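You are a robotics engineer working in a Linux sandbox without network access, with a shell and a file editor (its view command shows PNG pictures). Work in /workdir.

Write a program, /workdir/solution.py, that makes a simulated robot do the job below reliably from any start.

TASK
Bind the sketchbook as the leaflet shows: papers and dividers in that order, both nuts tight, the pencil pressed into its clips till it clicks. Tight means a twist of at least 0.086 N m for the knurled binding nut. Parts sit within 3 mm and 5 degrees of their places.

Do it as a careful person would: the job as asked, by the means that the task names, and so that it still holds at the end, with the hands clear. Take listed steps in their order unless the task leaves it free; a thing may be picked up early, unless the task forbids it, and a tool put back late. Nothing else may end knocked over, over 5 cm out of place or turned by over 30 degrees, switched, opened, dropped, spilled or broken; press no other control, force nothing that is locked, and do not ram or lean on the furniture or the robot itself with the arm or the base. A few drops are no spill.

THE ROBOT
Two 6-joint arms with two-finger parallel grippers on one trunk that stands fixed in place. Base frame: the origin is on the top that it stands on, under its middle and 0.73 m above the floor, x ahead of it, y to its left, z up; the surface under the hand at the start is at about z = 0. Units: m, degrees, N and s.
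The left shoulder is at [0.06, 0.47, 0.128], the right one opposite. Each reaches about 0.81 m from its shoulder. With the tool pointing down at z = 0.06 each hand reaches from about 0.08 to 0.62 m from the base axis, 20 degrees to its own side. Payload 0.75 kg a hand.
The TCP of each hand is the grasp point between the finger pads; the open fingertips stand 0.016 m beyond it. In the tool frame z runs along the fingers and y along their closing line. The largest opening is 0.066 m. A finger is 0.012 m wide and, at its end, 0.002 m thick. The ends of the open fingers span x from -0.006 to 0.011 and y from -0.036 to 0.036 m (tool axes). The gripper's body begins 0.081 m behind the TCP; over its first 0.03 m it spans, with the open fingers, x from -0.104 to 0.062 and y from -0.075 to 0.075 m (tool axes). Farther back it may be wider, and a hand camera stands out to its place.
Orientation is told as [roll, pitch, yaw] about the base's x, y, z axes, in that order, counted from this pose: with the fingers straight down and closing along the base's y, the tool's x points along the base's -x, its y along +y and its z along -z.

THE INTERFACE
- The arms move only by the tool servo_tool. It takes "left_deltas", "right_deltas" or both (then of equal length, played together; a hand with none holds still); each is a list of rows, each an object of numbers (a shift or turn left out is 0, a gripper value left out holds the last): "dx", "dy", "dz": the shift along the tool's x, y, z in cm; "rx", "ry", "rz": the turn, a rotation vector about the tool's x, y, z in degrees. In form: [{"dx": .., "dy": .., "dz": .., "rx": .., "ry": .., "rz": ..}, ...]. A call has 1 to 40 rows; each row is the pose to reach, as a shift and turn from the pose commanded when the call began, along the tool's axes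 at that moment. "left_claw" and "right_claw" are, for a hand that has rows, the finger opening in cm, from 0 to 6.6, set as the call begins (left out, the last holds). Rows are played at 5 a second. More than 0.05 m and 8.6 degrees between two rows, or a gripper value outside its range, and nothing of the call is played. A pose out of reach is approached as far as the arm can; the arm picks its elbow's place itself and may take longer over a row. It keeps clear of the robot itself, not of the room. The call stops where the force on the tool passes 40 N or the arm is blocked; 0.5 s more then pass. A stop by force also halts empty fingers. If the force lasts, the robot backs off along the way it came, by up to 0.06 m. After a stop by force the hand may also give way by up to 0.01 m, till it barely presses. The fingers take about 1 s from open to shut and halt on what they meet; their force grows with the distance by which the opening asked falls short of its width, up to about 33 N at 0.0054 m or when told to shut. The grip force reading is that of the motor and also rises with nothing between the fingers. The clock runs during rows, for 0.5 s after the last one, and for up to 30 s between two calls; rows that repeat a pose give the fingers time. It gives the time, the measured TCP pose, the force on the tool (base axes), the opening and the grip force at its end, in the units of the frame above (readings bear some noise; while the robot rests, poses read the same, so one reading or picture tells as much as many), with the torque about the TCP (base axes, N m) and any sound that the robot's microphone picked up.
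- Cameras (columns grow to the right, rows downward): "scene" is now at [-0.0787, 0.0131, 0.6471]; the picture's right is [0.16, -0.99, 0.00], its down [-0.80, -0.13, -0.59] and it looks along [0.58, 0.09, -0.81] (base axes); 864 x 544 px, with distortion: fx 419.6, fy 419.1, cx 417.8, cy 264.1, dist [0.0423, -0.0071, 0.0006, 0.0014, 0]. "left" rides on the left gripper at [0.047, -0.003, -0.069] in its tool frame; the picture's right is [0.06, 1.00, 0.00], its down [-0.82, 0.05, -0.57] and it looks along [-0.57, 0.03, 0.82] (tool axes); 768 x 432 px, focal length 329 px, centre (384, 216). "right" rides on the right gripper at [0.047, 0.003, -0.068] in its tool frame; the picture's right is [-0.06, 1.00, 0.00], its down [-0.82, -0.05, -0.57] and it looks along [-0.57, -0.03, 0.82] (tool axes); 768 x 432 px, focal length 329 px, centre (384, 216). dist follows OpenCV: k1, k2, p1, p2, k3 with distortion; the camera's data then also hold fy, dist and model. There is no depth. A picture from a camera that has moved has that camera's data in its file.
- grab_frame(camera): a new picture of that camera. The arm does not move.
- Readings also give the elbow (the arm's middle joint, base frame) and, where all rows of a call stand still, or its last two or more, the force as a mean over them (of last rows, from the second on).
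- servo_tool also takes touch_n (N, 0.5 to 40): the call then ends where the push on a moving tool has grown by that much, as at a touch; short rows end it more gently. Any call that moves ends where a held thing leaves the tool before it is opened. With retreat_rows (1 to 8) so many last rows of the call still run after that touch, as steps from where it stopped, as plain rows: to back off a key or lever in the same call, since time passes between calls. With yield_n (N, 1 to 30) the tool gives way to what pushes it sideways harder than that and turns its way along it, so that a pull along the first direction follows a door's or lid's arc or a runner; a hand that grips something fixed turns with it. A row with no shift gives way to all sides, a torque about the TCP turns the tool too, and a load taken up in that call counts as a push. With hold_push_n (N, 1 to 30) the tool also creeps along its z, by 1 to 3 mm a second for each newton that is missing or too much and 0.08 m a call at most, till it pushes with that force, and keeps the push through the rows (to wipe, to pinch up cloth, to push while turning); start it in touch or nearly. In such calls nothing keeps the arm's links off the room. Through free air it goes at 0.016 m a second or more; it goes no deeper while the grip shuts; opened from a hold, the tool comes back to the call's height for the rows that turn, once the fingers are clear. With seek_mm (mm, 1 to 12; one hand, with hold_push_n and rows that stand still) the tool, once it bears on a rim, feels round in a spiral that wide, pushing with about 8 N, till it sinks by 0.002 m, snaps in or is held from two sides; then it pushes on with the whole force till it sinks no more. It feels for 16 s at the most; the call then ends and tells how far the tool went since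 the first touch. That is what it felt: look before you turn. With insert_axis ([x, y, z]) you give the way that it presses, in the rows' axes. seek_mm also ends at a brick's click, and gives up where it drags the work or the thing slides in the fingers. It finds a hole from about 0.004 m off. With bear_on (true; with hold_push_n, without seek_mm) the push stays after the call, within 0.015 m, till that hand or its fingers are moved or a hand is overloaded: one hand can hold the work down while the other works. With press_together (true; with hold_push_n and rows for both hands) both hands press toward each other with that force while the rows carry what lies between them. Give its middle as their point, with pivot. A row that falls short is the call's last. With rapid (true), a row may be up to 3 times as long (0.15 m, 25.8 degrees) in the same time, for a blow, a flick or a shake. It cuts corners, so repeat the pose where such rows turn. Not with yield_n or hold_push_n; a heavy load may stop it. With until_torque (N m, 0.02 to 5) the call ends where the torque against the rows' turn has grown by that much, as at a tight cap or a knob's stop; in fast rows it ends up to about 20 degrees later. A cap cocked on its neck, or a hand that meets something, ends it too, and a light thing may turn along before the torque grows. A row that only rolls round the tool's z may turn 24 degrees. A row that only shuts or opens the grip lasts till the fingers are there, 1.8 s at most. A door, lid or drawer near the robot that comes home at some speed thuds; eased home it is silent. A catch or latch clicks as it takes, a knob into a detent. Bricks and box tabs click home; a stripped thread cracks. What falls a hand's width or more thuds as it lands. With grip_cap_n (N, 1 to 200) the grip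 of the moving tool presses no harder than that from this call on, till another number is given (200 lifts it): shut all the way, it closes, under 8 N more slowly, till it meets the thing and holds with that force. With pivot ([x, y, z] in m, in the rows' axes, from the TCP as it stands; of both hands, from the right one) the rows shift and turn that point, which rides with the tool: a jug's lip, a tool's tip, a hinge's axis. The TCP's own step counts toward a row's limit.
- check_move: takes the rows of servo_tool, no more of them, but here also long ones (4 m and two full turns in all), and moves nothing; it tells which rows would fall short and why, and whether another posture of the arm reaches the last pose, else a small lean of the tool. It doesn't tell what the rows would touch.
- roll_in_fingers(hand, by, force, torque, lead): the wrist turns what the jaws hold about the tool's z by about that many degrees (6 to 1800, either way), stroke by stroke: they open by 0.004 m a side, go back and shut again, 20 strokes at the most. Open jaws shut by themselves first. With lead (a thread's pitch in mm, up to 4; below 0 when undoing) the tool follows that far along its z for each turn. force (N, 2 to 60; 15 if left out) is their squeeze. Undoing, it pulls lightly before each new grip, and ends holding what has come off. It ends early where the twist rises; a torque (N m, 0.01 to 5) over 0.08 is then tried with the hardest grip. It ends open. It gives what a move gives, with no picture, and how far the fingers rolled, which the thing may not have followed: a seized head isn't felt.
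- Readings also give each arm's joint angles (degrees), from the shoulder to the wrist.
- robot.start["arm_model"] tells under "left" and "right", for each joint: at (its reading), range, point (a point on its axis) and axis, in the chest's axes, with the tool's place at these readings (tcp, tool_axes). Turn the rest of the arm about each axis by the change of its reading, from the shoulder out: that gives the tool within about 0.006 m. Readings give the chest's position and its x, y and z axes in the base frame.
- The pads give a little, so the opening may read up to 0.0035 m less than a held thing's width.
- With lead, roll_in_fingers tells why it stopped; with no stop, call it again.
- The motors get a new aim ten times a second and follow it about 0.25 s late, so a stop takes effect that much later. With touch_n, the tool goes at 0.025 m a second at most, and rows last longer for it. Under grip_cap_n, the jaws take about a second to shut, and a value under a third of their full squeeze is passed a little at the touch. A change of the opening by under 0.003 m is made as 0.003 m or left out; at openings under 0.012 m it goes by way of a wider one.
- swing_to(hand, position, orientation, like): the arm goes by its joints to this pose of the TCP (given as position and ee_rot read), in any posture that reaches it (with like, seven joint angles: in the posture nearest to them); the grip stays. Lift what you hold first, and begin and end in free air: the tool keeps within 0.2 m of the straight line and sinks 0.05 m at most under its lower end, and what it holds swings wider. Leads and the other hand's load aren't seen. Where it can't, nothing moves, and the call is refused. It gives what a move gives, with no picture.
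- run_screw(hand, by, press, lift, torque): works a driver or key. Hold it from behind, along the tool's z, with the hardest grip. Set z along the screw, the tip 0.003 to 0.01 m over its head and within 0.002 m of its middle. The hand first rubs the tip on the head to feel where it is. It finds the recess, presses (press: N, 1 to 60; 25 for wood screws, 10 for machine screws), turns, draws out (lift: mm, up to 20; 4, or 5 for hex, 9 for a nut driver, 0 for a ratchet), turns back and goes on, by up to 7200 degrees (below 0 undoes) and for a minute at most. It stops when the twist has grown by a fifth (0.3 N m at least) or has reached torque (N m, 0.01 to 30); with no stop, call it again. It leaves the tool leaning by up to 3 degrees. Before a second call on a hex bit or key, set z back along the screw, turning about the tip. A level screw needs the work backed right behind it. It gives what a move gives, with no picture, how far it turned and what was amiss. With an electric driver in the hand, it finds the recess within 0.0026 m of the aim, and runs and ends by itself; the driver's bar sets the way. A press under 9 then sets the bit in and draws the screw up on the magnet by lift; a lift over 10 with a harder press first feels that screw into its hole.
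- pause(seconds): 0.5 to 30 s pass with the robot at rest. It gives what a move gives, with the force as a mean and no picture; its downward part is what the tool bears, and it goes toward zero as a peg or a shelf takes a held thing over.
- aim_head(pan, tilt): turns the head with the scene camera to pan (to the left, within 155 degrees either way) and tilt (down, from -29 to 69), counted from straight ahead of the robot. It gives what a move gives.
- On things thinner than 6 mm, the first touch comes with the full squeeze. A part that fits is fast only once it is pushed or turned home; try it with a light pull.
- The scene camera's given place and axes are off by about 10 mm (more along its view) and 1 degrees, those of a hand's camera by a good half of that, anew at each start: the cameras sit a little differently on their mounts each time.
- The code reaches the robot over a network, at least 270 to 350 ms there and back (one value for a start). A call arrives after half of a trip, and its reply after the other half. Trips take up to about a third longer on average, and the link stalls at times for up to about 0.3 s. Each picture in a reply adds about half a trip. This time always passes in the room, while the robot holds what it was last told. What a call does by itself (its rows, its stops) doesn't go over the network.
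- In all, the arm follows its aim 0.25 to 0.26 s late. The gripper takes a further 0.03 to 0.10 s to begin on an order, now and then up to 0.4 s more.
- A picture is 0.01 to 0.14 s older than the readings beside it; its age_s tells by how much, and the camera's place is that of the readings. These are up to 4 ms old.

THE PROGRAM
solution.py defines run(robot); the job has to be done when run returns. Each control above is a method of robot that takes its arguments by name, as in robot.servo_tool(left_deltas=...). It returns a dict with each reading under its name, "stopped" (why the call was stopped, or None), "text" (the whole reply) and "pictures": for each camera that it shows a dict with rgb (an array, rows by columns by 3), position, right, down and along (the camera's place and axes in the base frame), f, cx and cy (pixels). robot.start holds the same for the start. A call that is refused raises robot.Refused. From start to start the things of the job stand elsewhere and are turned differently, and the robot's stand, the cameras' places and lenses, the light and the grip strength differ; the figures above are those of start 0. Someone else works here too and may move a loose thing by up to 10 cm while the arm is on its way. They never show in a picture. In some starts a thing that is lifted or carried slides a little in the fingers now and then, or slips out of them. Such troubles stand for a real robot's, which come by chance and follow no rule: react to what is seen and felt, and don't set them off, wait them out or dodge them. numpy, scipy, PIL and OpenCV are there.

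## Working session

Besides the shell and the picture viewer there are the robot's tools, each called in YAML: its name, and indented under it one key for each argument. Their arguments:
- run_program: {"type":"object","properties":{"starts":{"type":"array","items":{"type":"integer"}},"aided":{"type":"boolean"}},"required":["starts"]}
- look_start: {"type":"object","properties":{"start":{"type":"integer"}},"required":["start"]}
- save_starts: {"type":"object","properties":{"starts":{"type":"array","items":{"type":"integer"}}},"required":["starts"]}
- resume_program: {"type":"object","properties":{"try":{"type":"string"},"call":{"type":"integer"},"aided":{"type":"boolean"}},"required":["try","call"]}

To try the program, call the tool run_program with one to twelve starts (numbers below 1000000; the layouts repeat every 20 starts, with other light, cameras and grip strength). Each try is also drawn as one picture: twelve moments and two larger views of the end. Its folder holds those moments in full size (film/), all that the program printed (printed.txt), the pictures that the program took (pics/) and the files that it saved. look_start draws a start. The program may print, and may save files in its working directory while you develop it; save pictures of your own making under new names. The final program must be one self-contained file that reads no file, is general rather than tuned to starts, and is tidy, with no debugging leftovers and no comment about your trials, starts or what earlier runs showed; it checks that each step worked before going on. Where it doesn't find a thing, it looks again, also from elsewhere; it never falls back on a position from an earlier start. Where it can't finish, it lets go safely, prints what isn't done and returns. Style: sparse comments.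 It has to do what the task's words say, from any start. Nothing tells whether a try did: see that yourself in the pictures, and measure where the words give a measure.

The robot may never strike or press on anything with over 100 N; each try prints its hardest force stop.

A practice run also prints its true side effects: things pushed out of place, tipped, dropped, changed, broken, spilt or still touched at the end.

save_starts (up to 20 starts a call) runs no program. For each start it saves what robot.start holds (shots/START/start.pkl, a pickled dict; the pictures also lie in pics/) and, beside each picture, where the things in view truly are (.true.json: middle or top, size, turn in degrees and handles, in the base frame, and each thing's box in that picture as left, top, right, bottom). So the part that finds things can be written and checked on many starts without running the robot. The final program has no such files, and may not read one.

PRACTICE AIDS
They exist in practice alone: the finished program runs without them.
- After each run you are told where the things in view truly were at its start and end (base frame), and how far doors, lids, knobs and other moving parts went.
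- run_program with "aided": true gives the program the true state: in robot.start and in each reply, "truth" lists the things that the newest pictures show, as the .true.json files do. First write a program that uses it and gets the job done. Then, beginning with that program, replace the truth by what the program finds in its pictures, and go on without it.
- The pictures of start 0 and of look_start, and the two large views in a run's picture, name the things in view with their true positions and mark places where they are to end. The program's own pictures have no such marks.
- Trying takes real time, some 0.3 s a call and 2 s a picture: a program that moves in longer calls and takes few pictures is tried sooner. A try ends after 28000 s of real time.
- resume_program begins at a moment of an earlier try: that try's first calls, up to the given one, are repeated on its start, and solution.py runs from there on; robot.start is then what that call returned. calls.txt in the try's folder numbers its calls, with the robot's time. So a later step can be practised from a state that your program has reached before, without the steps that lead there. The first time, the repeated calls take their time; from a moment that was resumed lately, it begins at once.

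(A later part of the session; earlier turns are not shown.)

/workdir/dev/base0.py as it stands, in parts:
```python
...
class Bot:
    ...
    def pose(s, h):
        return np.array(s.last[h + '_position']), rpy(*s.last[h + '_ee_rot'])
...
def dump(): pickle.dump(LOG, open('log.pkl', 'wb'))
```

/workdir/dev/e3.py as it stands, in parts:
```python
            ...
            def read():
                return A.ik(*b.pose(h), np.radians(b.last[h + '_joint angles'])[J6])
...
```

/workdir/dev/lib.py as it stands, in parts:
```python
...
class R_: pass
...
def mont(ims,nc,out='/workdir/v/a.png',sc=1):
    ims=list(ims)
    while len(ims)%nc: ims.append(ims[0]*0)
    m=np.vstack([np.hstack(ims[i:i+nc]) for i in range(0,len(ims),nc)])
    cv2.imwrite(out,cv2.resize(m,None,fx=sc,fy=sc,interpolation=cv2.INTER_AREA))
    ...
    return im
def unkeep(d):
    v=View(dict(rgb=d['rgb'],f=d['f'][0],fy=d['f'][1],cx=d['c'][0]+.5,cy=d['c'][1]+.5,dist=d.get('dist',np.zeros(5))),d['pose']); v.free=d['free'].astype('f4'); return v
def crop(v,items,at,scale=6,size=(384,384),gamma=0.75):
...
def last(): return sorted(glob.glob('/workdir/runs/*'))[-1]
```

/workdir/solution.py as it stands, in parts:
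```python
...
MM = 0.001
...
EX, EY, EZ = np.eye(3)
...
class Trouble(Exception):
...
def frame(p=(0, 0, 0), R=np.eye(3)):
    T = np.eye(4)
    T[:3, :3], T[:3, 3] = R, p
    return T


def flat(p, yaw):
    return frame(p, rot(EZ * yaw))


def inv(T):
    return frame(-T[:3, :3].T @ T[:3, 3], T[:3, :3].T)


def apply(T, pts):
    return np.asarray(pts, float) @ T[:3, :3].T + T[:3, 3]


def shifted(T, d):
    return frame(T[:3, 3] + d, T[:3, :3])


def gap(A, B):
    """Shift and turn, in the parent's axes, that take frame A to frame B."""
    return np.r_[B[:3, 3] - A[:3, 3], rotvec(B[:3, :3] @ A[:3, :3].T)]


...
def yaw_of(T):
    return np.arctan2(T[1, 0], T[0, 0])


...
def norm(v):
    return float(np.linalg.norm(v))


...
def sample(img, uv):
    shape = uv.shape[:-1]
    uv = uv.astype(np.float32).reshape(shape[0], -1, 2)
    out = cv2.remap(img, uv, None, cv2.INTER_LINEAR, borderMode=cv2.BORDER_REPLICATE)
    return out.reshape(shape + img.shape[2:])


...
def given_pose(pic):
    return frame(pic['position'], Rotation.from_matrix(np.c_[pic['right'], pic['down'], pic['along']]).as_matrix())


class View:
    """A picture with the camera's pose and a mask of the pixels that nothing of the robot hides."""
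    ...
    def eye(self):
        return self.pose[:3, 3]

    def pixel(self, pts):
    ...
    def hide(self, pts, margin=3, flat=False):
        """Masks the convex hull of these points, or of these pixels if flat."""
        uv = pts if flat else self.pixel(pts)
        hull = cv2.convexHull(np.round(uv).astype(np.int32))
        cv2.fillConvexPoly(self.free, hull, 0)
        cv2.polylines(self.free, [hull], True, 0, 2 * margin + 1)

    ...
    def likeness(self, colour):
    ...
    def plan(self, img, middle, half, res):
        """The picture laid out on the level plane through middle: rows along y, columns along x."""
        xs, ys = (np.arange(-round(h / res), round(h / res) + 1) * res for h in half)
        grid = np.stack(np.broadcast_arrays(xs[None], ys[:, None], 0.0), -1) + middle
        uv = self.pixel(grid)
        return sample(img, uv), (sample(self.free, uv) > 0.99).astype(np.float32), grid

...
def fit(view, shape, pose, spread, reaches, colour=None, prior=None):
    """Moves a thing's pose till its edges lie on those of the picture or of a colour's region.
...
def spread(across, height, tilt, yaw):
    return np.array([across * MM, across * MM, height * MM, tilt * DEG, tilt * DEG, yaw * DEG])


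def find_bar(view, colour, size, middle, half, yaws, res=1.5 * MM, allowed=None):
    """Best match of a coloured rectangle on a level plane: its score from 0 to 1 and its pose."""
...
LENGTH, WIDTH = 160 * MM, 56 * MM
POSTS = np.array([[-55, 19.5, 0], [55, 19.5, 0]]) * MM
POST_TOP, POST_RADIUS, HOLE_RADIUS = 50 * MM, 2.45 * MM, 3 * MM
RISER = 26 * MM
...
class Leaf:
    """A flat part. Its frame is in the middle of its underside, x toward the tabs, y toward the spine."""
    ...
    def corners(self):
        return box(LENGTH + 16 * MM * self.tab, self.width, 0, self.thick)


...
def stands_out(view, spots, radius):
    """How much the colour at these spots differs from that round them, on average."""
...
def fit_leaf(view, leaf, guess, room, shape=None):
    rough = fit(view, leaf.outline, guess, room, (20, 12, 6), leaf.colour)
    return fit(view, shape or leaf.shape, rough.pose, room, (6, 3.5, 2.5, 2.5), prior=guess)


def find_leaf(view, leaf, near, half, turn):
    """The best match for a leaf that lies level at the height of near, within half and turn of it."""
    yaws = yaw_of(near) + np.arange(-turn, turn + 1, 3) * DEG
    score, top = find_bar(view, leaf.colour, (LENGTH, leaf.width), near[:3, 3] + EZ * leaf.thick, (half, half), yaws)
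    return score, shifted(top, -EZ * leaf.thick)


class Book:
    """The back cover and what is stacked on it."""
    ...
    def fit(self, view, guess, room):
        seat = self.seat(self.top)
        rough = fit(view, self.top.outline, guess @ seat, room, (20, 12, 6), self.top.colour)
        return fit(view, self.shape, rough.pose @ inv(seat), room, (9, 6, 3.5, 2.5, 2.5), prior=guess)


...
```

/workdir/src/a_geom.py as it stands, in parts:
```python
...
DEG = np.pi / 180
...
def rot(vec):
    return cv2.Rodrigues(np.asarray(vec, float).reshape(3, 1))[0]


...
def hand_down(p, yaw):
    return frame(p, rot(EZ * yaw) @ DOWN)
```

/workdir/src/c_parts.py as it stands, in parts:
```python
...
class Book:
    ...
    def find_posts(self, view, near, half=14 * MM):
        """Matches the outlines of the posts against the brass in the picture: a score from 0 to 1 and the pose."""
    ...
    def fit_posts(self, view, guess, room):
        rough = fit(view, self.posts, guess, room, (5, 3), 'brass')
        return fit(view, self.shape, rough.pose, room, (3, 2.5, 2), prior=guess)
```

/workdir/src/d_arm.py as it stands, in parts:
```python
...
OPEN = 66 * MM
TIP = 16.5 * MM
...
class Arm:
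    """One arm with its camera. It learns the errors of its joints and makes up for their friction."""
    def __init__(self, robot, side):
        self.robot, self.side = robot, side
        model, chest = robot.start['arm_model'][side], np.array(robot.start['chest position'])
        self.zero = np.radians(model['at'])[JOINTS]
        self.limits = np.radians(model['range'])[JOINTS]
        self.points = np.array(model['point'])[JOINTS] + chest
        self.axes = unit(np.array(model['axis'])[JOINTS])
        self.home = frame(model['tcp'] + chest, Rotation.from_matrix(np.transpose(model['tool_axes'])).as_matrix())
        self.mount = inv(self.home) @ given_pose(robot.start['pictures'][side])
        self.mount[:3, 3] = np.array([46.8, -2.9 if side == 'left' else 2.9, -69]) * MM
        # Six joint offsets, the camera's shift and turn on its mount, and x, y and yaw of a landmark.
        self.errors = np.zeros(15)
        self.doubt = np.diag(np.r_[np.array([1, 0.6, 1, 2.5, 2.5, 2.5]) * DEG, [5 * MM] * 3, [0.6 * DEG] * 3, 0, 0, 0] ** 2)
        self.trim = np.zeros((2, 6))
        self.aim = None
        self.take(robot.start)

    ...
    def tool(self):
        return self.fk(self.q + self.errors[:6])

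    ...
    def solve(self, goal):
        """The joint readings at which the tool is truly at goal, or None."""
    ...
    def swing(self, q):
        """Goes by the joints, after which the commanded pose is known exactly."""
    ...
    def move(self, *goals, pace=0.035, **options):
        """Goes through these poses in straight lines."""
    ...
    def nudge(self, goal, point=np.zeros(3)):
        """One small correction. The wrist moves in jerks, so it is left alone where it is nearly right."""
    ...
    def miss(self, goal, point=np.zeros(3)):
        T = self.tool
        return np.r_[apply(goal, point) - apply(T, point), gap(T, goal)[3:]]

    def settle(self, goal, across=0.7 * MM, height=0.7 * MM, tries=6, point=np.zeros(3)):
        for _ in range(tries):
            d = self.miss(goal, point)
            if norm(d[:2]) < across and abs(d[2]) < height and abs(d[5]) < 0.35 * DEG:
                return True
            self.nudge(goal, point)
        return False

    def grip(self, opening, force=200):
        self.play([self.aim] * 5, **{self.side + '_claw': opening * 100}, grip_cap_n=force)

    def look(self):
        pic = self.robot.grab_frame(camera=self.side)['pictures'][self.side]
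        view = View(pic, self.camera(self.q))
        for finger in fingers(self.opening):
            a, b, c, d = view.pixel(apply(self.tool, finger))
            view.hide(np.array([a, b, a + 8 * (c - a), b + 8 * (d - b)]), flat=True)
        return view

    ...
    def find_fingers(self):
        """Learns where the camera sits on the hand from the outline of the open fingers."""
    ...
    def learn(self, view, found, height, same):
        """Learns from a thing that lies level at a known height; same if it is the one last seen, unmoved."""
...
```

View /workdir/v/a.png

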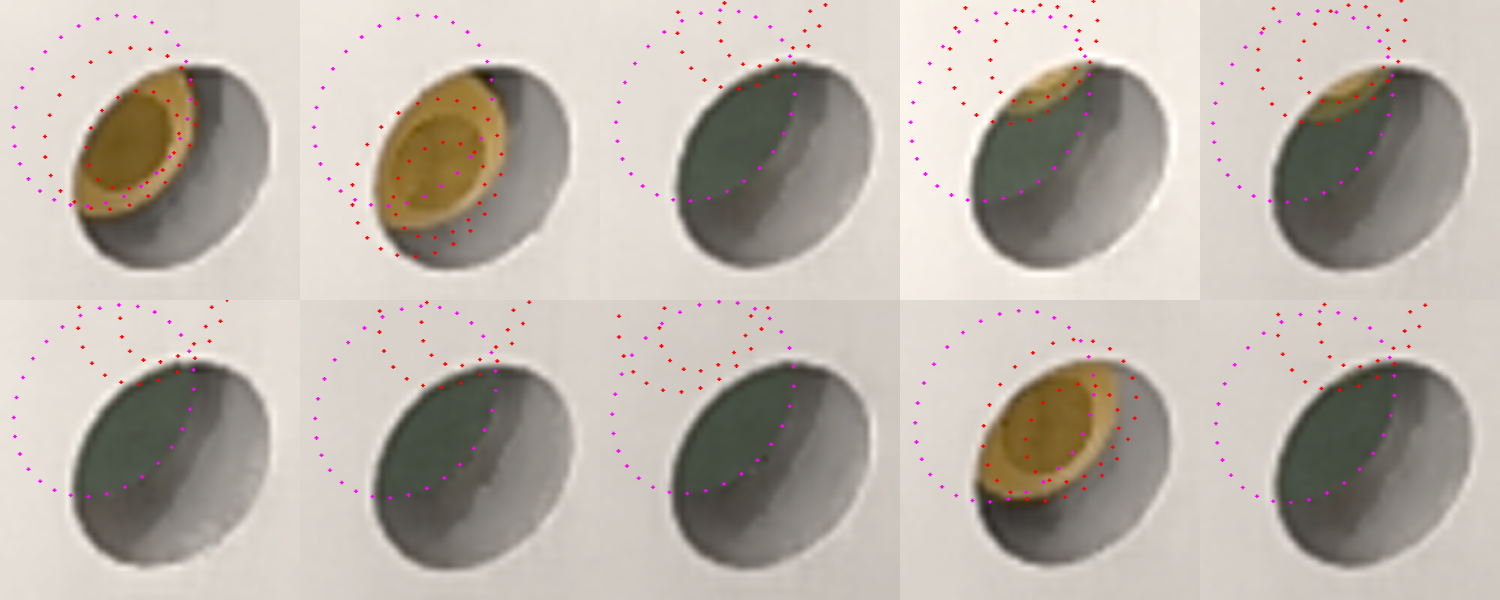

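```bash
cd /workdir && python - <<'E'
import pickle,glob,json,numpy as np
np.set_printoptions(precision=3,suppress=True,linewidth=200)
d=pickle.load(open('runs/005_start2/data.pkl','rb'))
print(d.keys(),[ (x['tag'],x['side']) for x in d['D']][:30])
for i in (0,2,7,13):
    T={}
    for f in glob.glob(f'shots/{i}/pics/*.true.json'):
        j=json.load(open(f)); 
        for t in (j if isinstance(j,list) else j.get('things',j.get('truth'))): T.setdefault(t['name']+str(np.round(t['centre'],2)),t)
    print(i)
    for k,t in T.items(): print('  ',t['name'],np.array(t['centre']),t.get('size'),t.get('yaw'))
s=pickle.load(open('shots/0/start.pkl','rb')); print(s['arm_model']['left']['range'])
E
cat dev/t1.py | head -40
```

```text
dict_keys(['D', 'LOG', 'start']) [('scene', 'scene'), ('open66', 'left'), ('open45', 'left'), ('open25', 'left'), ('open12', 'left'), ('white paper block', 'left'), ('white paper block', 'left'), ('brown paper block', 'left'), ('brown paper block', 'left'), ('black paper block', 'left'), ('black paper block', 'left'), ('back cover', 'left'), ('back cover', 'left'), ('back cover', 'left'), ('back cover', 'left'), ('back cover', 'left'), ('back cover', 'left'), ('back cover', 'left'), ('back cover', 'left'), ('back cover', 'left'), ('back cover', 'left'), ('back cover', 'left'), ('back cover', 'left'), ('back cover', 'left'), ('back cover', 'left'), ('back cover', 'left'), ('back cover', 'left'), ('open66', 'right'), ('open45', 'right'), ('open25', 'right')]
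0
   back cover [ 0.323 -0.001  0.025] [0.16, 0.056, 0.05] -157.0
   white paper block [0.346 0.312 0.03 ] [0.16, 0.056, 0.008] -82.0
   red divider card [ 0.358 -0.272  0.027] [0.168, 0.056, 0.002] -89.0
   brown paper block [0.433 0.324 0.03 ] [0.16, 0.056, 0.008] -82.0
   yellow divider card [ 0.271 -0.273  0.027] [0.168, 0.056, 0.002] -89.0
   black paper block [0.26  0.301 0.03 ] [0.16, 0.056, 0.008] -82.0
   front cover [ 0.445 -0.273  0.033] [0.16, 0.056, 0.013] -89.0
   walnut spine strip [ 0.358 -0.148  0.028] [0.16, 0.016, 0.004] 1.0
   knurled binding nut [0.154 0.178 0.007] [0.021, 0.021, 0.013] -162.0
   knurled binding nut [0.319 0.183 0.025] [0.021, 0.021, 0.013] -82.0
   orange pocket pencil [0.423 0.196 0.029] [0.12, 0.008, 0.008] 8.0
   cover parts board [ 0.364 -0.243  0.016] [0.24, 0.27, 0.032] -89.0
   leaflet [0.619 0.04  0.133] [0.42, 0.193, 0.265] -90.0
   paper parts board [0.356 0.283 0.016] [0.24, 0.27, 0.032] -82.0
2
   back cover [ 0.319 -0.018  0.025] [0.16, 0.056, 0.05] -166.0
   white paper block [0.344 0.305 0.03 ] [0.16, 0.056, 0.008] -90.0
   red divider card [ 0.32  -0.248  0.027] [0.168, 0.056, 0.002] -95.0
   brown paper block [0.431 0.305 0.03 ] [0.16, 0.056, 0.008] -90.0
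   yellow divider card [ 0.233 -0.24   0.027] [0.168, 0.056, 0.002] -95.0
   black paper block [0.257 0.305 0.03 ] [0.16, 0.056, 0.008] -90.0
   front cover [ 0.407 -0.256  0.033] [0.16, 0.056, 0.013] -95.0
   walnut spine strip [ 0.332 -0.124  0.028] [0.16, 0.016, 0.004] -5.0
   knurled binding nut [0.245 0.18  0.025] [0.021, 0.021, 0.013] -90.0
   knurled binding nut [0.3   0.18  0.025] [0.021, 0.021, 0.013] -90.0
   orange pocket pencil [0.405 0.18  0.029] [0.12, 0.008, 0.008] 0.0
   cover parts board [ 0.328 -0.22   0.016] [0.24, 0.27, 0.032] -95.0
   paper parts board [0.35  0.275 0.016] [0.24, 0.27, 0.032] -90.0
   leaflet [ 0.618 -0.011  0.133] [0.42, 0.193, 0.265] -90.0
7
   back cover [ 0.311 -0.056  0.025] [0.16, 0.056, 0.05] -109.0
   white paper block [0.344 0.205 0.03 ] [0.16, 0.056, 0.008] -90.0
   red divider card [ 0.339 -0.322  0.027] [0.168, 0.056, 0.002] -90.0
   brown paper block [0.431 0.205 0.03 ] [0.16, 0.056, 0.008] -90.0
   yellow divider card [ 0.252 -0.321  0.027] [0.168, 0.056, 0.002] -90.0
   black paper block [0.257 0.205 0.03 ] [0.16, 0.056, 0.008] -90.0
   front cover [ 0.426 -0.324  0.033] [0.16, 0.056, 0.013] -90.0
   walnut spine strip [ 0.341 -0.198  0.028] [0.16, 0.016, 0.004] 0.0
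   knurled binding nut [0.194 0.082 0.007] [0.021, 0.021, 0.013] -29.0
   knurled binding nut [0.501 0.111 0.007] [0.021, 0.021, 0.013] 154.0
   orange pocket pencil [0.405 0.08  0.029] [0.12, 0.008, 0.008] 0.0
   cover parts board [ 0.346 -0.293  0.016] [0.24, 0.27, 0.032] -90.0
   paper parts board [0.35  0.175 0.016] [0.24, 0.27, 0.032] -90.0
13
   back cover [0.29  0.049 0.025] [0.16, 0.056, 0.05] -97.0
   white paper block [0.305 0.31  0.03 ] [0.16, 0.056, 0.008] -95.0
   red divider card [ 0.29  -0.224  0.027] [0.168, 0.056, 0.002] -99.0
   brown paper block [0.391 0.302 0.03 ] [0.16, 0.056, 0.008] -95.0
   yellow divider card [ 0.204 -0.21   0.027] [0.168, 0.056, 0.002] -99.0
   black paper block [0.218 0.317 0.03 ] [0.16, 0.056, 0.008] -95.0
   front cover [ 0.376 -0.239  0.033] [0.16, 0.056, 0.013] -99.0
   walnut spine strip [ 0.311 -0.102  0.028] [0.16, 0.016, 0.004] -9.0
   knurled binding nut [0.168 0.205 0.025] [0.021, 0.021, 0.013] 107.0
   knurled binding nut [0.25  0.189 0.025] [0.021, 0.021, 0.013] -95.0
   orange pocket pencil [0.355 0.18  0.029] [0.12, 0.008, 0.008] -5.0
   cover parts board [ 0.301 -0.196  0.016] [0.24, 0.27, 0.032] -99.0
   leaflet [0.569 0.04  0.133] [0.42, 0.193, 0.265] -90.0
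   paper parts board [0.308 0.28  0.016] [0.24, 0.27, 0.032] -95.0
[[-175.0, 175.0], [-104.0, 70.0], [0.0, 0.0], [2.0, 178.0], [-175.0, 175.0], [-105.0, 126.0], [-175.0, 175.0]]
exec(open('/workdir/dev/lib.py').read()); exec(open('/workdir/dev/arm1.py').read())
MO=pickle.load(open('/workdir/dev/mounts.pkl','rb'))
FING=np.array([[0.0086,0.0004,0.0174],[-0.0012,-0.0001,0.016],[0.0156,0.0181,-0.02],[-0.0183,0.0047,-0.03]])
def nominal(s):
    g=1 if s=='left' else -1
    al=unit(np.array([-0.5738,0.034*g,0.8183])); r=unit(np.array([0.0597*g,0.9982,0])); r=unit(r-al*(r@al))
    return frame([0.0468,-0.0029*g,-0.069],np.c_[r,np.cross(al,r),al])
def mask(v,tool,w):
    for sg in(1,-1):
        A,B,C,D=v.pixel(apply(tool,(FING+[0,w/2,0])*[1,sg,1]))
        v.hide(np.array([A,B,A+(C-A)*8,B+(D-B)*8]),flat=True)
RECT=lambda l,w: np.array([[-l/2,-w/2],[l/2,-w/2],[l/2,w/2],[-l/2,w/2]])
P={'white paper block':('white',.008,.056),'brown paper block':('brown',.008,.056),'black paper block':('black',.008,.056),'red divider card':('red',.002,.056),'yellow divider card':('yellow',.002,.056),'front cover':('blue',.003,.056),'back cover':('blue',.003,.056),'walnut spine strip':('walnut',.004,.016)}
out=[];ims=[]
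for i in (1,2,4,9):
    d=pickle.load(open(f'/workdir/runs/005_start{i}/data.pkl','rb')); r=R_(); r.start=d['start']; A={s:Arm(r,s) for s in('left','right')}
    TR={t['name']:t for t in d['D'][0]['truth']}
    for x in d['D']:
        if x['tag'] not in P: continue
        s=x['side']; col,th,w=P[x['tag']]; t=TR[x['tag']]
        tool=given_pose(x['pic'])@inv(nominal(s)); m=MO[i,s]; M=mount0=inv(A[s].home)@given_pose(d['start']['pictures'][s])@frame(m[:3],rot(m[3:]))
        v=View(x['pic'],tool@M); mask(v,tool,0.066)
        T0=flat([*t['centre'][:2],t['foot_top_z'][0]+th],t['yaw']*DEG)
        if 'divider' in x['tag']: T0=T0@frame([-0.004,0,0])
        t0=time.time()
        sc,T=find_bar(v,col,(0.16,w),T0[:3,3],(0.03,0.03),yaw_of(T0)+np.arange(-9,10,3)*DEG)
        C=RECT(0.16,w)
        def outl(e,rims=False):
            r=prism(C,-th,0,e,rims)
            return r[r[:,0]<0.0799] if 'divider' in x['tag'] else r
        sp=spread(10,10,4,4)
        f=fit(v,outl,T,sp,(20,12,6),col)
        f2=fit(v,lambda e:outl(e,True),f.pose,sp,(3.5,2.5,2.5),prior=T)
        g=gap(T0,f2.pose); sd=np.sqrt(np.diag(np.linalg.inv(f2.info+np.diag(sp**-2.))))
        if i==2 and len(ims)<40: print(i,s[0],x['tag'][:6],'%.2f %.2f %.2f'%(sc,f.share,f2.share),f2.seen,g[:3]*1e3,g[3:]/DEG,'sd',sd[:3]*1e3,sd[3:]/DEG,'%.2f'%(time.time()-t0))
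        out.append(dict(start=i,side=s,tag=x['tag'],tool=tool,q=A[s].ik(tool,x['q']),aim=x['aim'],M=M,cam=v.pose,T=f2.pose,info=f2.info,T0=T0,share=f2.share,pic=x['pic']))
        if i==2: ims.append(draw(v,[(lambda e:outl(e,True),f2.pose)]))
pickle.dump(out,open('/workdir/dev/fits.pkl','wb'))
mont([ims[k] for k in (1,3,5,6,23,25,27,29,30)],3,sc=0.8)
```

```bash
cd /workdir && cat > dev/t10.py <<'E'
exec(open('/workdir/dev/lib.py').read())
r=R_(); r.start=pickle.load(open('/workdir/shots/0/start.pkl','rb')); a=Arm(r,'left')
for z in (0.016,0.04,0.06,0.08,0.1,0.13,0.16,0.2):
    o=[]
    for lean in (0,15,30):
      best=0
      for d in np.arange(0.4,0.8,0.005):
        p=np.array([0.06+d*0.5,0.47-d*0.866,z]); G=hand_down(p,-90*DEG); G[:3,:3]=rot(np.array([-0.866,-0.5,0])*lean*DEG)@G[:3,:3]
        q=a.solve(G)
        if q is not None: best=(round(d,3),np.round(q/DEG))
      o.append(best)
    print(z,o)
ims=[]
for i in (1,2,4,9):
    d=pickle.load(open(f'/workdir/runs/005_start{i}/data.pkl','rb')); p=d['D'][0]['pic']; ims.append(p['rgb'][:,:,::-1])
mont(ims,2)
E
python dev/t10.py
```

```text
0.016 [(np.float64(0.595), array([ 60.,  64.,  25.,  -0.,  91., -30.])), (np.float64(0.65), array([ 60.,  66.,  21.,  -0.,  78., -30.])), (np.float64(0.7), array([ 60.,  68.,  22.,  -0.,  61., -30.]))]
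0.04 [(np.float64(0.595), array([ 60.,  66.,  15.,  -0.,  99., -30.])), (np.float64(0.645), array([ 60.,  63.,  23.,  -0.,  79., -30.])), (np.float64(0.695), array([ 60.,  64.,  25.,  -0.,  61., -30.]))]
0.06 [(np.float64(0.59), array([ 60.,  63.,  19.,  -0.,  99., -30.])), (np.float64(0.64), array([ 60.,  60.,  25.,  -0.,  80., -30.])), (np.float64(0.695), array([ 60.,  65.,  19.,  -0.,  66., -30.]))]
0.08 [(np.float64(0.585), array([ 60.,  60.,  19.,  -0., 101., -30.])), (np.float64(0.64), array([ 60.,  66.,  10.,  -0.,  90., -30.])), (np.float64(0.69), array([ 60.,  62.,  22.,  -0.,  67., -30.]))]
0.1 [(np.float64(0.58), array([ 60.,  59.,  18.,  -0., 103., -30.])), (np.float64(0.635), array([ 60.,  64.,  10.,  -0.,  91., -30.])), (np.float64(0.685), array([ 60.,  59.,  23.,  -0.,  68., -30.]))]
0.13 [(np.float64(0.57), array([ 60.,  56.,  18.,  -0., 106., -30.])), (np.float64(0.625), array([ 60.,  58.,  15.,  -0.,  92., -30.])), (np.float64(0.68), array([ 60.,  62.,  11.,  -0.,  77., -30.]))]
0.16 [(np.float64(0.56), array([ 60.,  56.,  12.,  -0., 112., -30.])), (np.float64(0.61), array([ 60.,  50.,  24.,  -0.,  90., -30.])), (np.float64(0.67), array([ 60.,  59.,  12.,  -0.,  80., -30.]))]
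0.2 [(np.float64(0.54), array([ 60.,  48.,  19.,  -0., 113., -30.])), (np.float64(0.595), array([ 60.,  49.,  19.,  -0.,  97., -30.])), (np.float64(0.65), array([ 60.,  49.,  24.,  -0.,  78., -30.]))]
```

View /workdir/v/a.png

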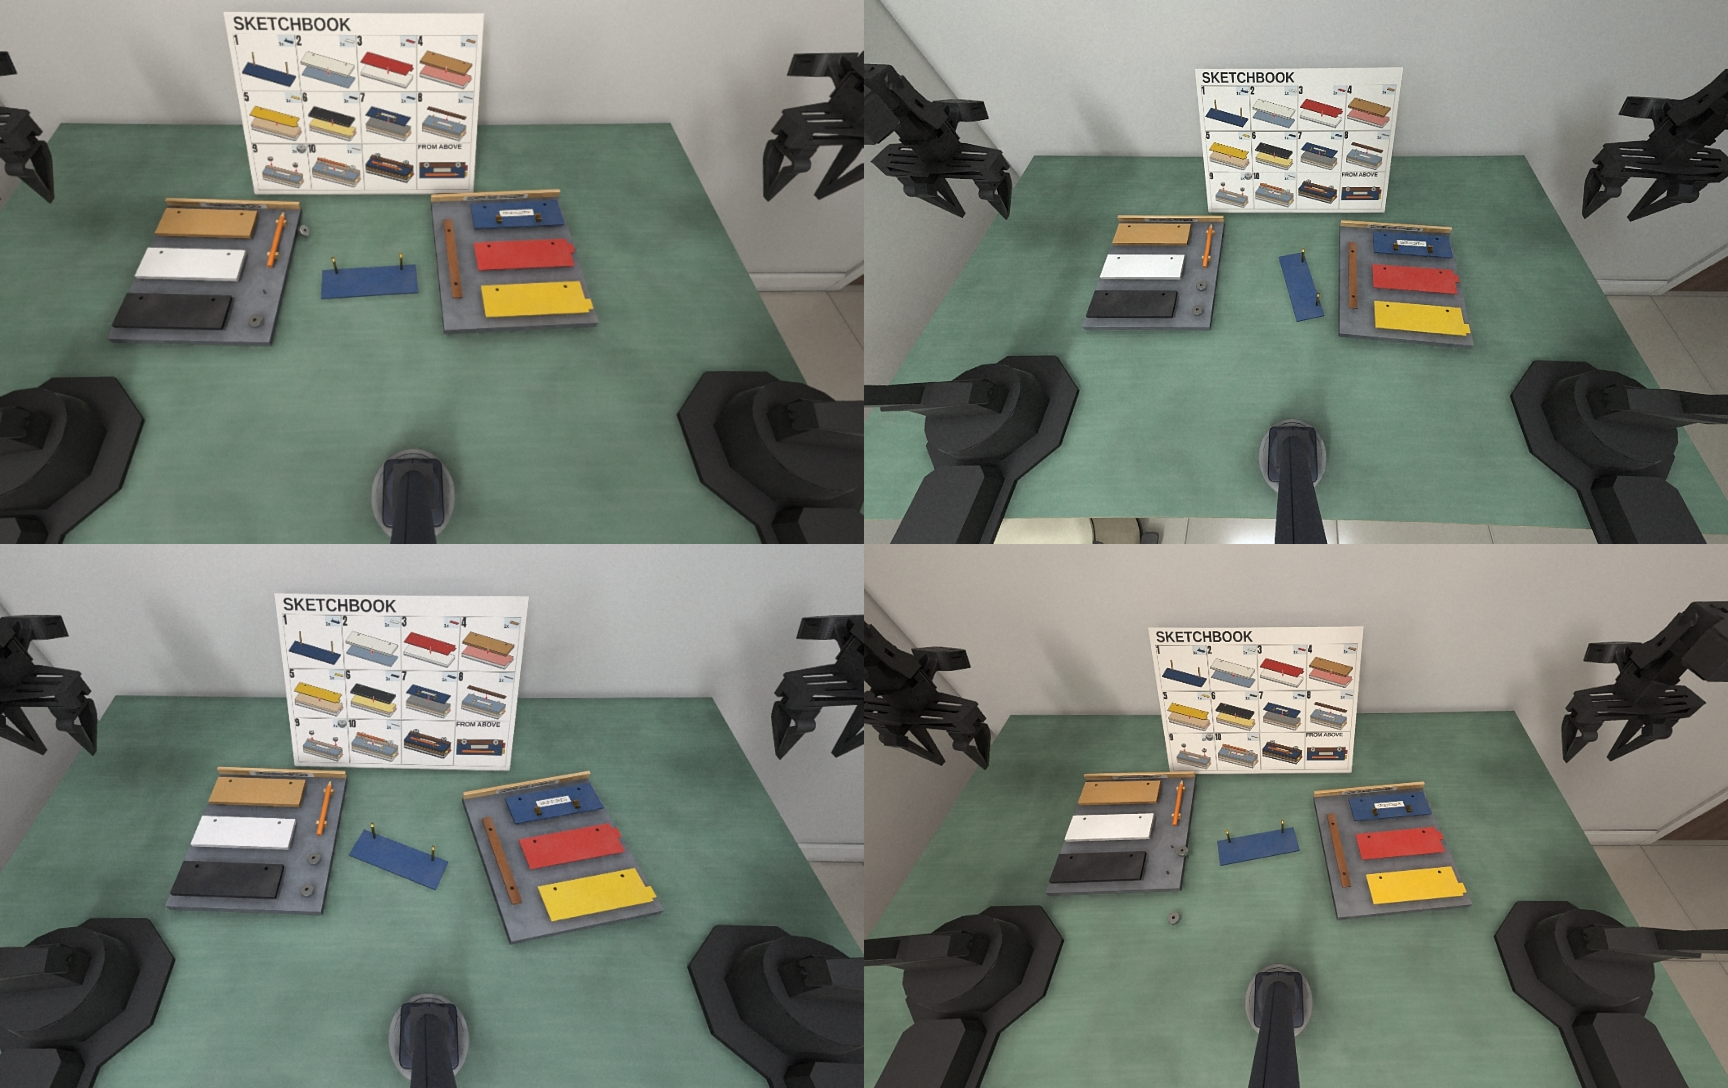

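```bash
cd /workdir && cat > src/e_job.py <<'E'


BENCH = flat([0.22, 0.015, 0], -90 * DEG)
CRUISE = 0.085


def grasp(T, flip, along, depth):
    """The tool's pose for a grip across a thing's long edges, with the fingertips depth below its underside."""
    return T @ flat([0, 0, 0], np.pi * flip) @ hand_down([along, 0, TIP - depth], 0)


def level(T, z):
    return flat([*T[:2, 3], z], yaw_of(T))


def turned(T):
    return T @ flat([0, 0, 0], np.pi)


def raised(T, z):
    return shifted(T, EZ * max(0, z - T[2, 3]))


class Job:
    def __init__(self, robot):
        self.robot = robot
        self.left, self.right = self.arms = [Arm(robot, side) for side in ('left', 'right')]
        self.book = Book()
        self.leaves = [Leaf('white block', 'white', 8 * MM, 20), Leaf('red divider', 'red', 2 * MM, 8, tab=True),
                       Leaf('brown block', 'brown', 8 * MM, 20), Leaf('yellow divider', 'yellow', 2 * MM, 8, tab=True),
                       Leaf('black block', 'black', 8 * MM, 20), Leaf('front cover', 'blue', 3 * MM, 20),
                       Leaf('spine strip', 'walnut', 4 * MM, 20, 16 * MM)]
        self.scene = None

    def travel(self, arm, goal, height=CRUISE):
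        """Goes up, across and down, once the other arm is out of the way."""
        other = self.arms[arm is self.left]
        if abs(other.tool[1, 3] - goal[1, 3]) < 0.3 or other.tool[1, 3] * other.sign < 0.2:
            self.park(other, 0.33 if goal[1, 3] * other.sign < 0.06 else 0.5)
        self.cross(arm, goal, height)

    def cross(self, arm, goal, height=CRUISE):
        way = [raised(T, height) for T in (arm.tool, goal) if T[2, 3] < height - 3 * MM]
        arm.move(*way, goal)

    def park(self, arm, out=0.5):
        self.cross(arm, hand_down([0.3, out * arm.sign, 0.22 if out > 0.4 else 0.15], -(out < 0.4) * arm.sign * 90 * DEG))

    def survey(self):
        for arm in self.arms:
            self.park(arm)
        self.robot.aim_head(pan=0, tilt=55)
        pic = self.robot.grab_frame(camera='scene')['pictures']['scene']
        self.scene = View(pic, given_pose(pic))
        keep('scene', self.scene)  #D

    def spot(self, leaf, z):
        """Finds a leaf in the scene picture; of the covers only the front one has a label in its middle."""
        def allowed(places):
            blue = sample(cv2.blur(self.scene.likeness('blue'), (3, 3)), self.scene.pixel(places))
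            return 1 if leaf.colour != 'blue' else blue if leaf is self.book.leaves[0] else 1 - 0.7 * blue
        score, top = find_bar(self.scene, leaf.colour, (LENGTH, leaf.width), np.array([0.3, 0, z + leaf.thick]),
                              (0.22, 0.5), np.arange(-180, 0, 4) * DEG, 2.5 * MM, allowed)
        log('spot', leaf.name, score, top[:3, 3] * 1e3, yaw_of(top) / DEG)  #D
        if score < 0.3:
            raise Trouble(f'the {leaf.name} is not in sight')
        return shifted(top, -EZ * leaf.thick)

    def free_place(self):
        """Where on the table the book has room and both arms reach it well."""
        res = 2.5 * MM
        table, _, grid = self.scene.plan(self.scene.likeness('table'), BENCH[:3, 3], (0.2, 0.25), res)
        under = np.all(np.abs(apply(inv(self.book.pose), grid)[..., :2]) < [LENGTH / 2 + 8 * MM, WIDTH / 2 + 8 * MM], -1)
        bare = cv2.morphologyEx(((table > 0.3) | under).astype(np.uint8), cv2.MORPH_CLOSE, np.ones((4, 4)))
        room = cv2.erode(bare, np.ones((int((LENGTH + 16 * MM) / res), int(WIDTH / res))))
        room = cv2.distanceTransform(room, cv2.DIST_L2, 3) * res
        cost = np.linalg.norm((grid - BENCH[:3, 3]) * [1, 1.5, 0], axis=2) + 4 * np.maximum(0, 30 * MM - room) + (room == 0)
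        k = np.unravel_index(np.argmin(cost + (grid[..., 0] < 0.16)), cost.shape)
        log('free', grid[k] * 1e3, room[k] * 1e3)  #D
        return frame(grid[k], BENCH[:3, :3])

    def see_book(self, arm, learn=None):
        book, view = self.book, arm.look()
        seat = book.seat(book.top)
        score, guess = find_leaf(view, book.top, book.pose @ seat, 0.04, 9)
        if score < 0.4:
            keep('nobook', view)  #D
            raise Trouble('the book is not where it was')
        found = max((book.fit(view, T @ inv(seat), spread(10, 10, 4, 4)) for T in (guess, turned(guess))),
                    key=lambda f: book.find_posts(view, f.pose, 3 * MM)[0])
        if learn is not None:
            arm.learn(view, found, 0, learn)
        log('book', score, found.share, gap(book.pose, found.pose) * U6, arm.errors[:6] / DEG)  #D
        keep('book', view, T=found.pose, n=len(book.leaves))  #D
        book.pose = level(found.pose, 0)

    def place_book(self):
        """Moves the book to where both arms can work on it."""
        book = self.book
        seen = book.pose
        arm = self.arms[int(seen[1, 3] < 0.01)]

        def best_flip(*poses):
            def cost(flip):
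                qs = [arm.solve(raised(grasp(T, flip, 0, 0), CRUISE)) for T in poses]
                return np.inf if any(q is None for q in qs) else sum(abs(q[5]) for q in qs) + np.ptp([q[5] for q in qs])
            return min((0, 1), key=cost)
        place = self.free_place()
        self.travel(arm, grasp(seen, best_flip(seen), -0.02, -0.075))
        self.see_book(arm, False)
        flip = best_flip(book.pose, place)
        for along, height in ((-0.02, 0.06), (0, 0.015)):
            self.cross(arm, grasp(book.pose, flip, along, -height), 0)
            self.see_book(arm, True)
        place = shifted(place, book.pose[:3, 3] - seen[:3, 3])
        start, end = (grasp(T, flip, 0, 0) for T in (book.pose, place))
        arm.move(shifted(start, EZ * 3 * MM), pace=0.01)
        arm.settle(start, MM, 0.5 * MM)
        arm.grip(0, 20)
        log('opening', arm.opening)  #D
        arm.move(shifted(start, EZ * 0.045), shifted(end, EZ * 0.045), shifted(end, EZ * 2 * MM), pace=0.02)
        arm.settle(end, 2 * MM, 0.5 * MM)
        arm.grip(OPEN)
        book.pose = place
        arm.move(raised(end, CRUISE))

    def calibrate(self, arm):
        for k, (along, yaw, height) in enumerate([(-0.05, 0, 0.1), (-0.02, 35, 0.065), (-0.02, -35, 0.065), (0, 0, 0.065)]):
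            goal = self.book.pose @ flat([0, 0, 0], yaw * DEG) @ grasp(np.eye(4), arm is self.right, along, -height)
            if arm.solve(goal) is not None:
                self.travel(arm, goal, 0.07)
                self.see_book(arm, k > 0)

    def pick(self, arm, leaf):
        """Takes a leaf by its long edges; gives its pose in the tool's frame."""
        flip = arm is self.right
        for height in (0.06, 0.018):
            goal = shifted(grasp(leaf.pose, flip, -0.022, 2 * MM), EZ * height)
            self.travel(arm, goal, CRUISE * (height > 0.03))
            view = arm.look()
            score, guess = find_leaf(view, leaf, leaf.pose, 0.04, 9)
            found = fit_leaf(view, leaf, guess, spread(10, 1.5, 1, 4))
            sides = [stands_out(view, apply(T, leaf.holes + EZ * leaf.thick), HOLE_RADIUS) for T in (found.pose, turned(found.pose))]
            log(leaf.name, score, found.share, sides, gap(leaf.pose, found.pose) * U6)  #D
            keep('pick', view, T=found.pose, leaf=leaf.name)  #D
            leaf.pose = level(found.pose, RISER)
        goal = grasp(leaf.pose, flip, -0.022, 2 * MM)
        arm.grip(min(OPEN, leaf.width + 14 * MM))
        arm.move(shifted(goal, EZ * 2 * MM), pace=0.01)
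        arm.settle(goal, MM, 0.5 * MM)
        arm.grip(0, leaf.squeeze)
        log('opening', arm.opening * 1e3, arm.reply[arm.side + '_grasp_force'])  #D
        return inv(goal) @ leaf.pose

    def see_held(self, arm, leaf, held):
        view = arm.look()
        found = fit_leaf(view, leaf, arm.tool @ held, spread(3, 3, 3, 3))
        log('  held', found.share, gap(held, inv(arm.tool) @ found.pose) * U6)  #D
        keep('held', view, T=found.pose, leaf=leaf.name)  #D
        view.hide(apply(found.pose, leaf.corners()))
        return view, inv(arm.tool) @ found.pose

    def thread(self, arm, leaf, held):
        book = self.book

        def over(z, aside=0):
            return book.pose @ frame([0, POSTS[0, 1] - leaf.holes[0, 1] - aside, POST_TOP + z]) @ inv(held)

        def holes():
            return apply(inv(book.pose) @ arm.tool @ held, leaf.holes) - POSTS - EZ * POST_TOP
        self.travel(arm, over(12 * MM, 28 * MM), 0.07)
        for attempt in range(6):
            arm.move(over(8 * MM, 28 * MM), pace=0.01)
            view, held = self.see_held(arm, leaf, held)
            score, guess = book.find_posts(view, book.pose)
            found = book.fit_posts(view, guess, spread(10, 0.7, 0.4, 4))
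            log('  posts', score, found.share, gap(book.pose, found.pose) * U6)  #D
            keep('posts', view, T=found.pose, n=len(book.leaves))  #D
            book.pose = shifted(level(found.pose, 0), apply(found.pose, POSTS.mean(0) + EZ * POST_TOP)
                                - apply(level(found.pose, 0), POSTS.mean(0) + EZ * POST_TOP))
            middle = apply(held, leaf.holes.mean(0))
            arm.move(over(8 * MM), over(5 * MM), pace=0.01)
            arm.settle(over(3.5 * MM), MM, MM, 5, middle)
            arm.settle(over(1.5 * MM), 0.5 * MM, 0.8 * MM, 6, middle)
            log('  settled', holes().ravel() * 1e3)  #D
            for z in (-0.5, -2, -3):
                arm.nudge(over(z * MM), middle)
                log('  down', holes().ravel() * 1e3)  #D
            view, held = self.see_held(arm, leaf, held)
            log('  seen', holes().ravel() * 1e3)  #D
            if holes()[:, 2].max() < -1.8 * MM:
                break
            arm.move(shifted(arm.tool, EZ * 12 * MM), pace=0.01)
        else:
            raise Trouble(f'the {leaf.name} does not go onto the posts')
        goal = over(book.height + 3.5 * MM - POST_TOP)
        arm.move(shifted(goal, EZ * MM), pace=0.004)
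        log('  lowered', holes().ravel() * 1e3, arm.miss(goal) * U6)  #D
        arm.grip(min(OPEN, leaf.width + 10 * MM))
        arm.move(raised(shifted(arm.tool, EZ * 0.03), 0.07), pace=0.015)
        arm.grip(OPEN)
        book.leaves.append(leaf)
        book.pose = level(book.pose, 0)
        arm.move(grasp(book.pose, arm is self.right, -0.03, -max(0.07, book.height + 0.05)))
        view = arm.look()
        seat = book.pose @ book.seat(leaf)
        found = fit_leaf(view, leaf, seat, spread(3, 3, 3, 3))
        log('  lies', found.share, gap(seat, found.pose) * U6)  #D
        keep('lies', view, T=found.pose, leaf=leaf.name, B=book.pose)  #D

    def do(self):
        for arm in self.arms:
            arm.swing(arm.solve(hand_down([0.3, 0.5 * arm.sign, 0.22], 0)))
            arm.find_fingers()
        self.survey()
        for leaf in self.leaves:
            leaf.pose = self.spot(leaf, RISER)
        self.book.pose = self.spot(self.book.top, 0)
        self.place_book()
        for arm in self.arms[::-1]:
            self.calibrate(arm)
        for leaf in self.leaves:
            arm = self.arms[int(leaf.pose[1, 3] < 0)]
            if leaf.width < WIDTH and yaw_of(leaf.pose) > -90 * DEG:
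                leaf.pose = turned(leaf.pose)
            self.thread(arm, leaf, self.pick(arm, leaf))
        self.survey()


def run(robot):
    Job(robot).do()
E
python - <<'E'
s=open('/workdir/src/d_arm.py').read()
s=s.replace("self.robot, self.side = robot, side\n","self.robot, self.side, self.sign = robot, side, 1 if side == 'left' else -1\n")
s=s.replace("np.array([46.8, -2.9 if side == 'left' else 2.9, -69])","np.array([46.8, -2.9 * self.sign, -69])")
open('/workdir/src/d_arm.py','w').write(s)
E
cat > dev/dbg.py <<'E'


import pickle
U6=np.r_[[1e3]*3,[1/DEG]*3]
np.set_printoptions(precision=2, suppress=True, linewidth=220)
SAVE=[]; LOG=[]; CLOCK=[None]
def keep(tag,view,**k):
    SAVE.append(dict(tag=tag,png=cv2.imencode('.png',view.rgb.astype(np.uint8))[1],pose=view.pose,free=cv2.imencode('.png',view.free.astype(np.uint8))[1],f=view.focal,c=view.centre,dist=view.dist,**k))
def fmt(x):
    if isinstance(x,(float,np.floating)): return '%.2f'%x
    if isinstance(x,(list,tuple)) and len(x) and isinstance(x[0],(float,np.floating)): x=np.array(x)
    if isinstance(x,np.ndarray): return '['+' '.join('%.2f'%v if abs(v)<10 else '%.1f'%v for v in x.ravel())+']'
    return str(x)
def log(*a):
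    t=max(a.reply['time_s'] for a in CLOCK[0].arms) if CLOCK[0] else 0
    LOG.append('%4.0f #%d '%(t,len(SAVE))+' '.join(fmt(x) for x in a))
_run=run; _init=Job.__init__; _print=print
def print(*a): log('PRINT',*a); _print(*a)
def init(self,robot): _init(self,robot); CLOCK[0]=self
Job.__init__=init
def run(robot):
    try: _run(robot)
    except BaseException:
        import traceback; LOG.append(traceback.format_exc()); raise
    finally:
        pickle.dump(SAVE,open('views.pkl','wb')); open('log.txt','w').write('\n'.join(LOG)+'\n')
E
cat > dev/build.sh <<'E'
cd /workdir; cat src/*.py dev/dbg.py $1 > solution.py; python -c "import ast;ast.parse(open('solution.py').read())"
E
python - <<'E'
s=open('/workdir/dev/lib.py').read()
s=s.replace("def unkeep(d):\n","def log(*a): print(*a)\ndef keep(*a,**k): pass\ndef views(run=None): return pickle.load(open((run or last())+'/views.pkl','rb'))\ndef unkeep(d):\n    if 'png' in d: d=dict(d,rgb=cv2.imdecode(d['png'],-1),free=cv2.imdecode(d['free'],-1))\n")
open('/workdir/dev/lib.py','w').write(s)
E
cat > dev/t10.py <<'E'
exec(open('/workdir/dev/lib.py').read())
for i in (1,2,4,9):
    d=pickle.load(open(f'/workdir/runs/005_start{i}/data.pkl','rb')); p=d['D'][0]['pic']; r=R_(); r.start=d['start']
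    j=Job(r); j.scene=View(p,given_pose(p)); t=time.time()
    for l in j.leaves: j.spot(l,RISER)
    j.book.pose=j.spot(j.book.top,0); j.free_place(); print(time.time()-t)
    print([(t['name'][:6],np.round(np.array(t['centre'][:2])*1e3).tolist(),t['yaw']) for t in d['D'][0]['truth']][:8])
E
python dev/t10.py
```

```text
spot white block 0.7180902361869812 [350.  377.5  34. ] -92.0
spot red divider 0.818085789680481 [ 372.5 -182.5   28. ] -88.0
spot brown block 0.5553044080734253 [435. 370.  34.] -92.0
spot yellow divider 0.852056622505188 [ 282.5 -187.5   28. ] -88.0
spot black block 0.6331629753112793 [257.5 372.5  34. ] -92.0
spot front cover 0.7800903916358948 [ 460.  -182.5   29. ] -88.0
spot spine strip 0.9028642773628235 [365. -60.  30.] -176.0
spot back cover 0.8670396208763123 [332.5  82.5   3. ] -84.0
free [182.5  15.    0. ] 31.0375
3.347473382949829
[('back c', [324.0, 71.0], -86.0), ('white ', [342.0, 359.0], -92.0), ('red di', [361.0, -192.0], -87.0), ('brown ', [429.0, 355.0], -92.0), ('yellow', [274.0, -196.0], -87.0), ('black ', [255.0, 362.0], -92.0), ('front ', [448.0, -189.0], -87.0), ('walnut', [356.0, -68.0], 3.0)]
spot white block 0.8300212621688843 [345.  282.5  34. ] -92.0
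spot red divider 0.8762410879135132 [ 317.5 -265.    28. ] -96.0
spot brown block 0.7394173741340637 [427.5 280.   34. ] -88.0
spot yellow divider 0.8509262800216675 [ 230. -255.   28.] -96.0
spot black block 0.6373378038406372 [255. 280.  34.] -92.0
spot front cover 0.8222506046295166 [ 405.  -277.5   29. ] -96.0
spot spine strip 0.8118563294410706 [ 327.5 -142.5   30. ] -4.0
spot back cover 0.7517509460449219 [320.  -37.5   3. ] -168.0
free [220.  15.   0.] 33.425
2.9776058197021484
[('back c', [319.0, -18.0], -166.0), ('white ', [344.0, 305.0], -90.0), ('red di', [320.0, -248.0], -95.0), ('brown ', [431.0, 305.0], -90.0), ('yellow', [233.0, -240.0], -95.0), ('black ', [257.0, 305.0], -90.0), ('front ', [407.0, -256.0], -95.0), ('walnut', [332.0, -124.0], -5.0)]
spot white block 0.8686604499816895 [302.5 290.   34. ] -92.0
spot red divider 0.835906445980072 [ 280.  -252.5   28. ] -80.0
spot brown block 0.8208031058311462 [385.  282.5  34. ] -92.0
spot yellow divider 0.8343015313148499 [ 195. -270.   28.] -80.0
spot black block 0.6050000786781311 [212.5 290.   34. ] -92.0
spot front cover 0.840063750743866 [ 365.  -237.5   29. ] -80.0
spot spine strip 0.9021680355072021 [ 255.  -132.5   30. ] -168.0
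spot back cover 0.823104739189148 [267.5  32.5   3. ] -112.0
free [220.  15.   0.] 37.883995
2.8783743381500244
[('back c', [271.0, 51.0], -113.0), ('white ', [303.0, 309.0], -92.0), ('red di', [286.0, -238.0], -77.0), ('brown ', [390.0, 306.0], -92.0), ('yellow', [201.0, -257.0], -77.0), ('black ', [216.0, 312.0], -92.0), ('front ', [371.0, -221.0], -77.0), ('walnut', [260.0, -117.0], 13.0)]
spot white block 0.8770418763160706 [305. 340.  34.] -88.0
spot red divider 0.880222499370575 [ 272.5 -227.5   28. ] -84.0
spot brown block 0.7295022010803223 [390. 340.  34.] -88.0
spot yellow divider 0.8721648454666138 [ 185.  -237.5   28. ] -84.0
spot black block 0.775192141532898 [217.5 332.5  34. ] -88.0
spot front cover 0.8506366610527039 [ 357.5 -222.5   29. ] -84.0
spot spine strip 0.8329170942306519 [ 260.  -107.5   30. ] -176.0
spot back cover 0.7910581231117249 [277.5  47.5   3. ] -80.0
free [220.  35.   0.] 31.0375
2.9383435249328613
[('back c', [282.0, 41.0], -79.0), ('white ', [312.0, 334.0], -89.0), ('red di', [272.0, -239.0], -84.0), ('brown ', [399.0, 336.0], -89.0), ('yellow', [185.0, -248.0], -84.0), ('black ', [225.0, 332.0], -89.0), ('front ', [359.0, -231.0], -84.0), ('walnut', [261.0, -116.0], 6.0)]
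```

```bash
cd /workdir && sh dev/build.sh
```

```text
(no output)
```

run_program:
  starts: [2]

```text
start 2: the program ran to its end; ended at 589 s after 365 calls; force stops 0; side effects: none; picture: runs/011_start2/film.png
truly, at the start (base frame, m): back cover middle [0.319, -0.018, 0.025], turned -166.0 degrees; white paper block middle [0.344, 0.305, 0.03], turned -90.0 degrees; red divider card middle [0.32, -0.248, 0.027], turned -95.0 degrees; brown paper block middle [0.431, 0.305, 0.03], turned -90.0 degrees; yellow divider card middle [0.233, -0.24, 0.027], turned -95.0 degrees; black paper block middle [0.257, 0.305, 0.03], turned -90.0 degrees; front cover middle [0.407, -0.256, 0.033], turned -95.0 degrees; walnut spine strip middle [0.332, -0.124, 0.028], turned -5.0 degrees; knurled binding nut middle [0.245, 0.18, 0.025], turned -90.0 degrees; knurled binding nut middle [0.3, 0.18, 0.025], turned -90.0 degrees; orange pocket pencil middle [0.405, 0.18, 0.029], turned 0.0 degrees; cover parts board middle [0.328, -0.22, 0.016], turned -95.0 degrees; paper parts board middle [0.35, 0.275, 0.016], turned -90.0 degrees; leaflet middle [0.618, -0.011, 0.133], turned -90.0 degrees
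truly, at the end (base frame, m): back cover middle [0.23, 0.035, 0.025], turned -89.0 degrees; white paper block middle [0.23, 0.035, 0.008], turned -89.0 degrees; red divider card middle [0.23, 0.031, 0.013], turned -89.0 degrees; brown paper block middle [0.229, 0.036, 0.018], turned -89.0 degrees; yellow divider card middle [0.23, 0.031, 0.023], turned -89.0 degrees; black paper block middle [0.23, 0.035, 0.028], turned -90.0 degrees; front cover middle [0.23, 0.035, 0.039], turned -89.0 degrees; walnut spine strip middle [0.249, 0.035, 0.038], turned 91.0 degrees; knurled binding nut middle [0.245, 0.18, 0.025], turned -90.0 degrees; knurled binding nut middle [0.3, 0.18, 0.025], turned -90.0 degrees; orange pocket pencil middle [0.405, 0.18, 0.029], turned 0.0 degrees; paper parts board middle [0.35, 0.275, 0.016], turned -90.0 degrees; cover parts board middle [0.328, -0.22, 0.016], turned -95.0 degrees
```

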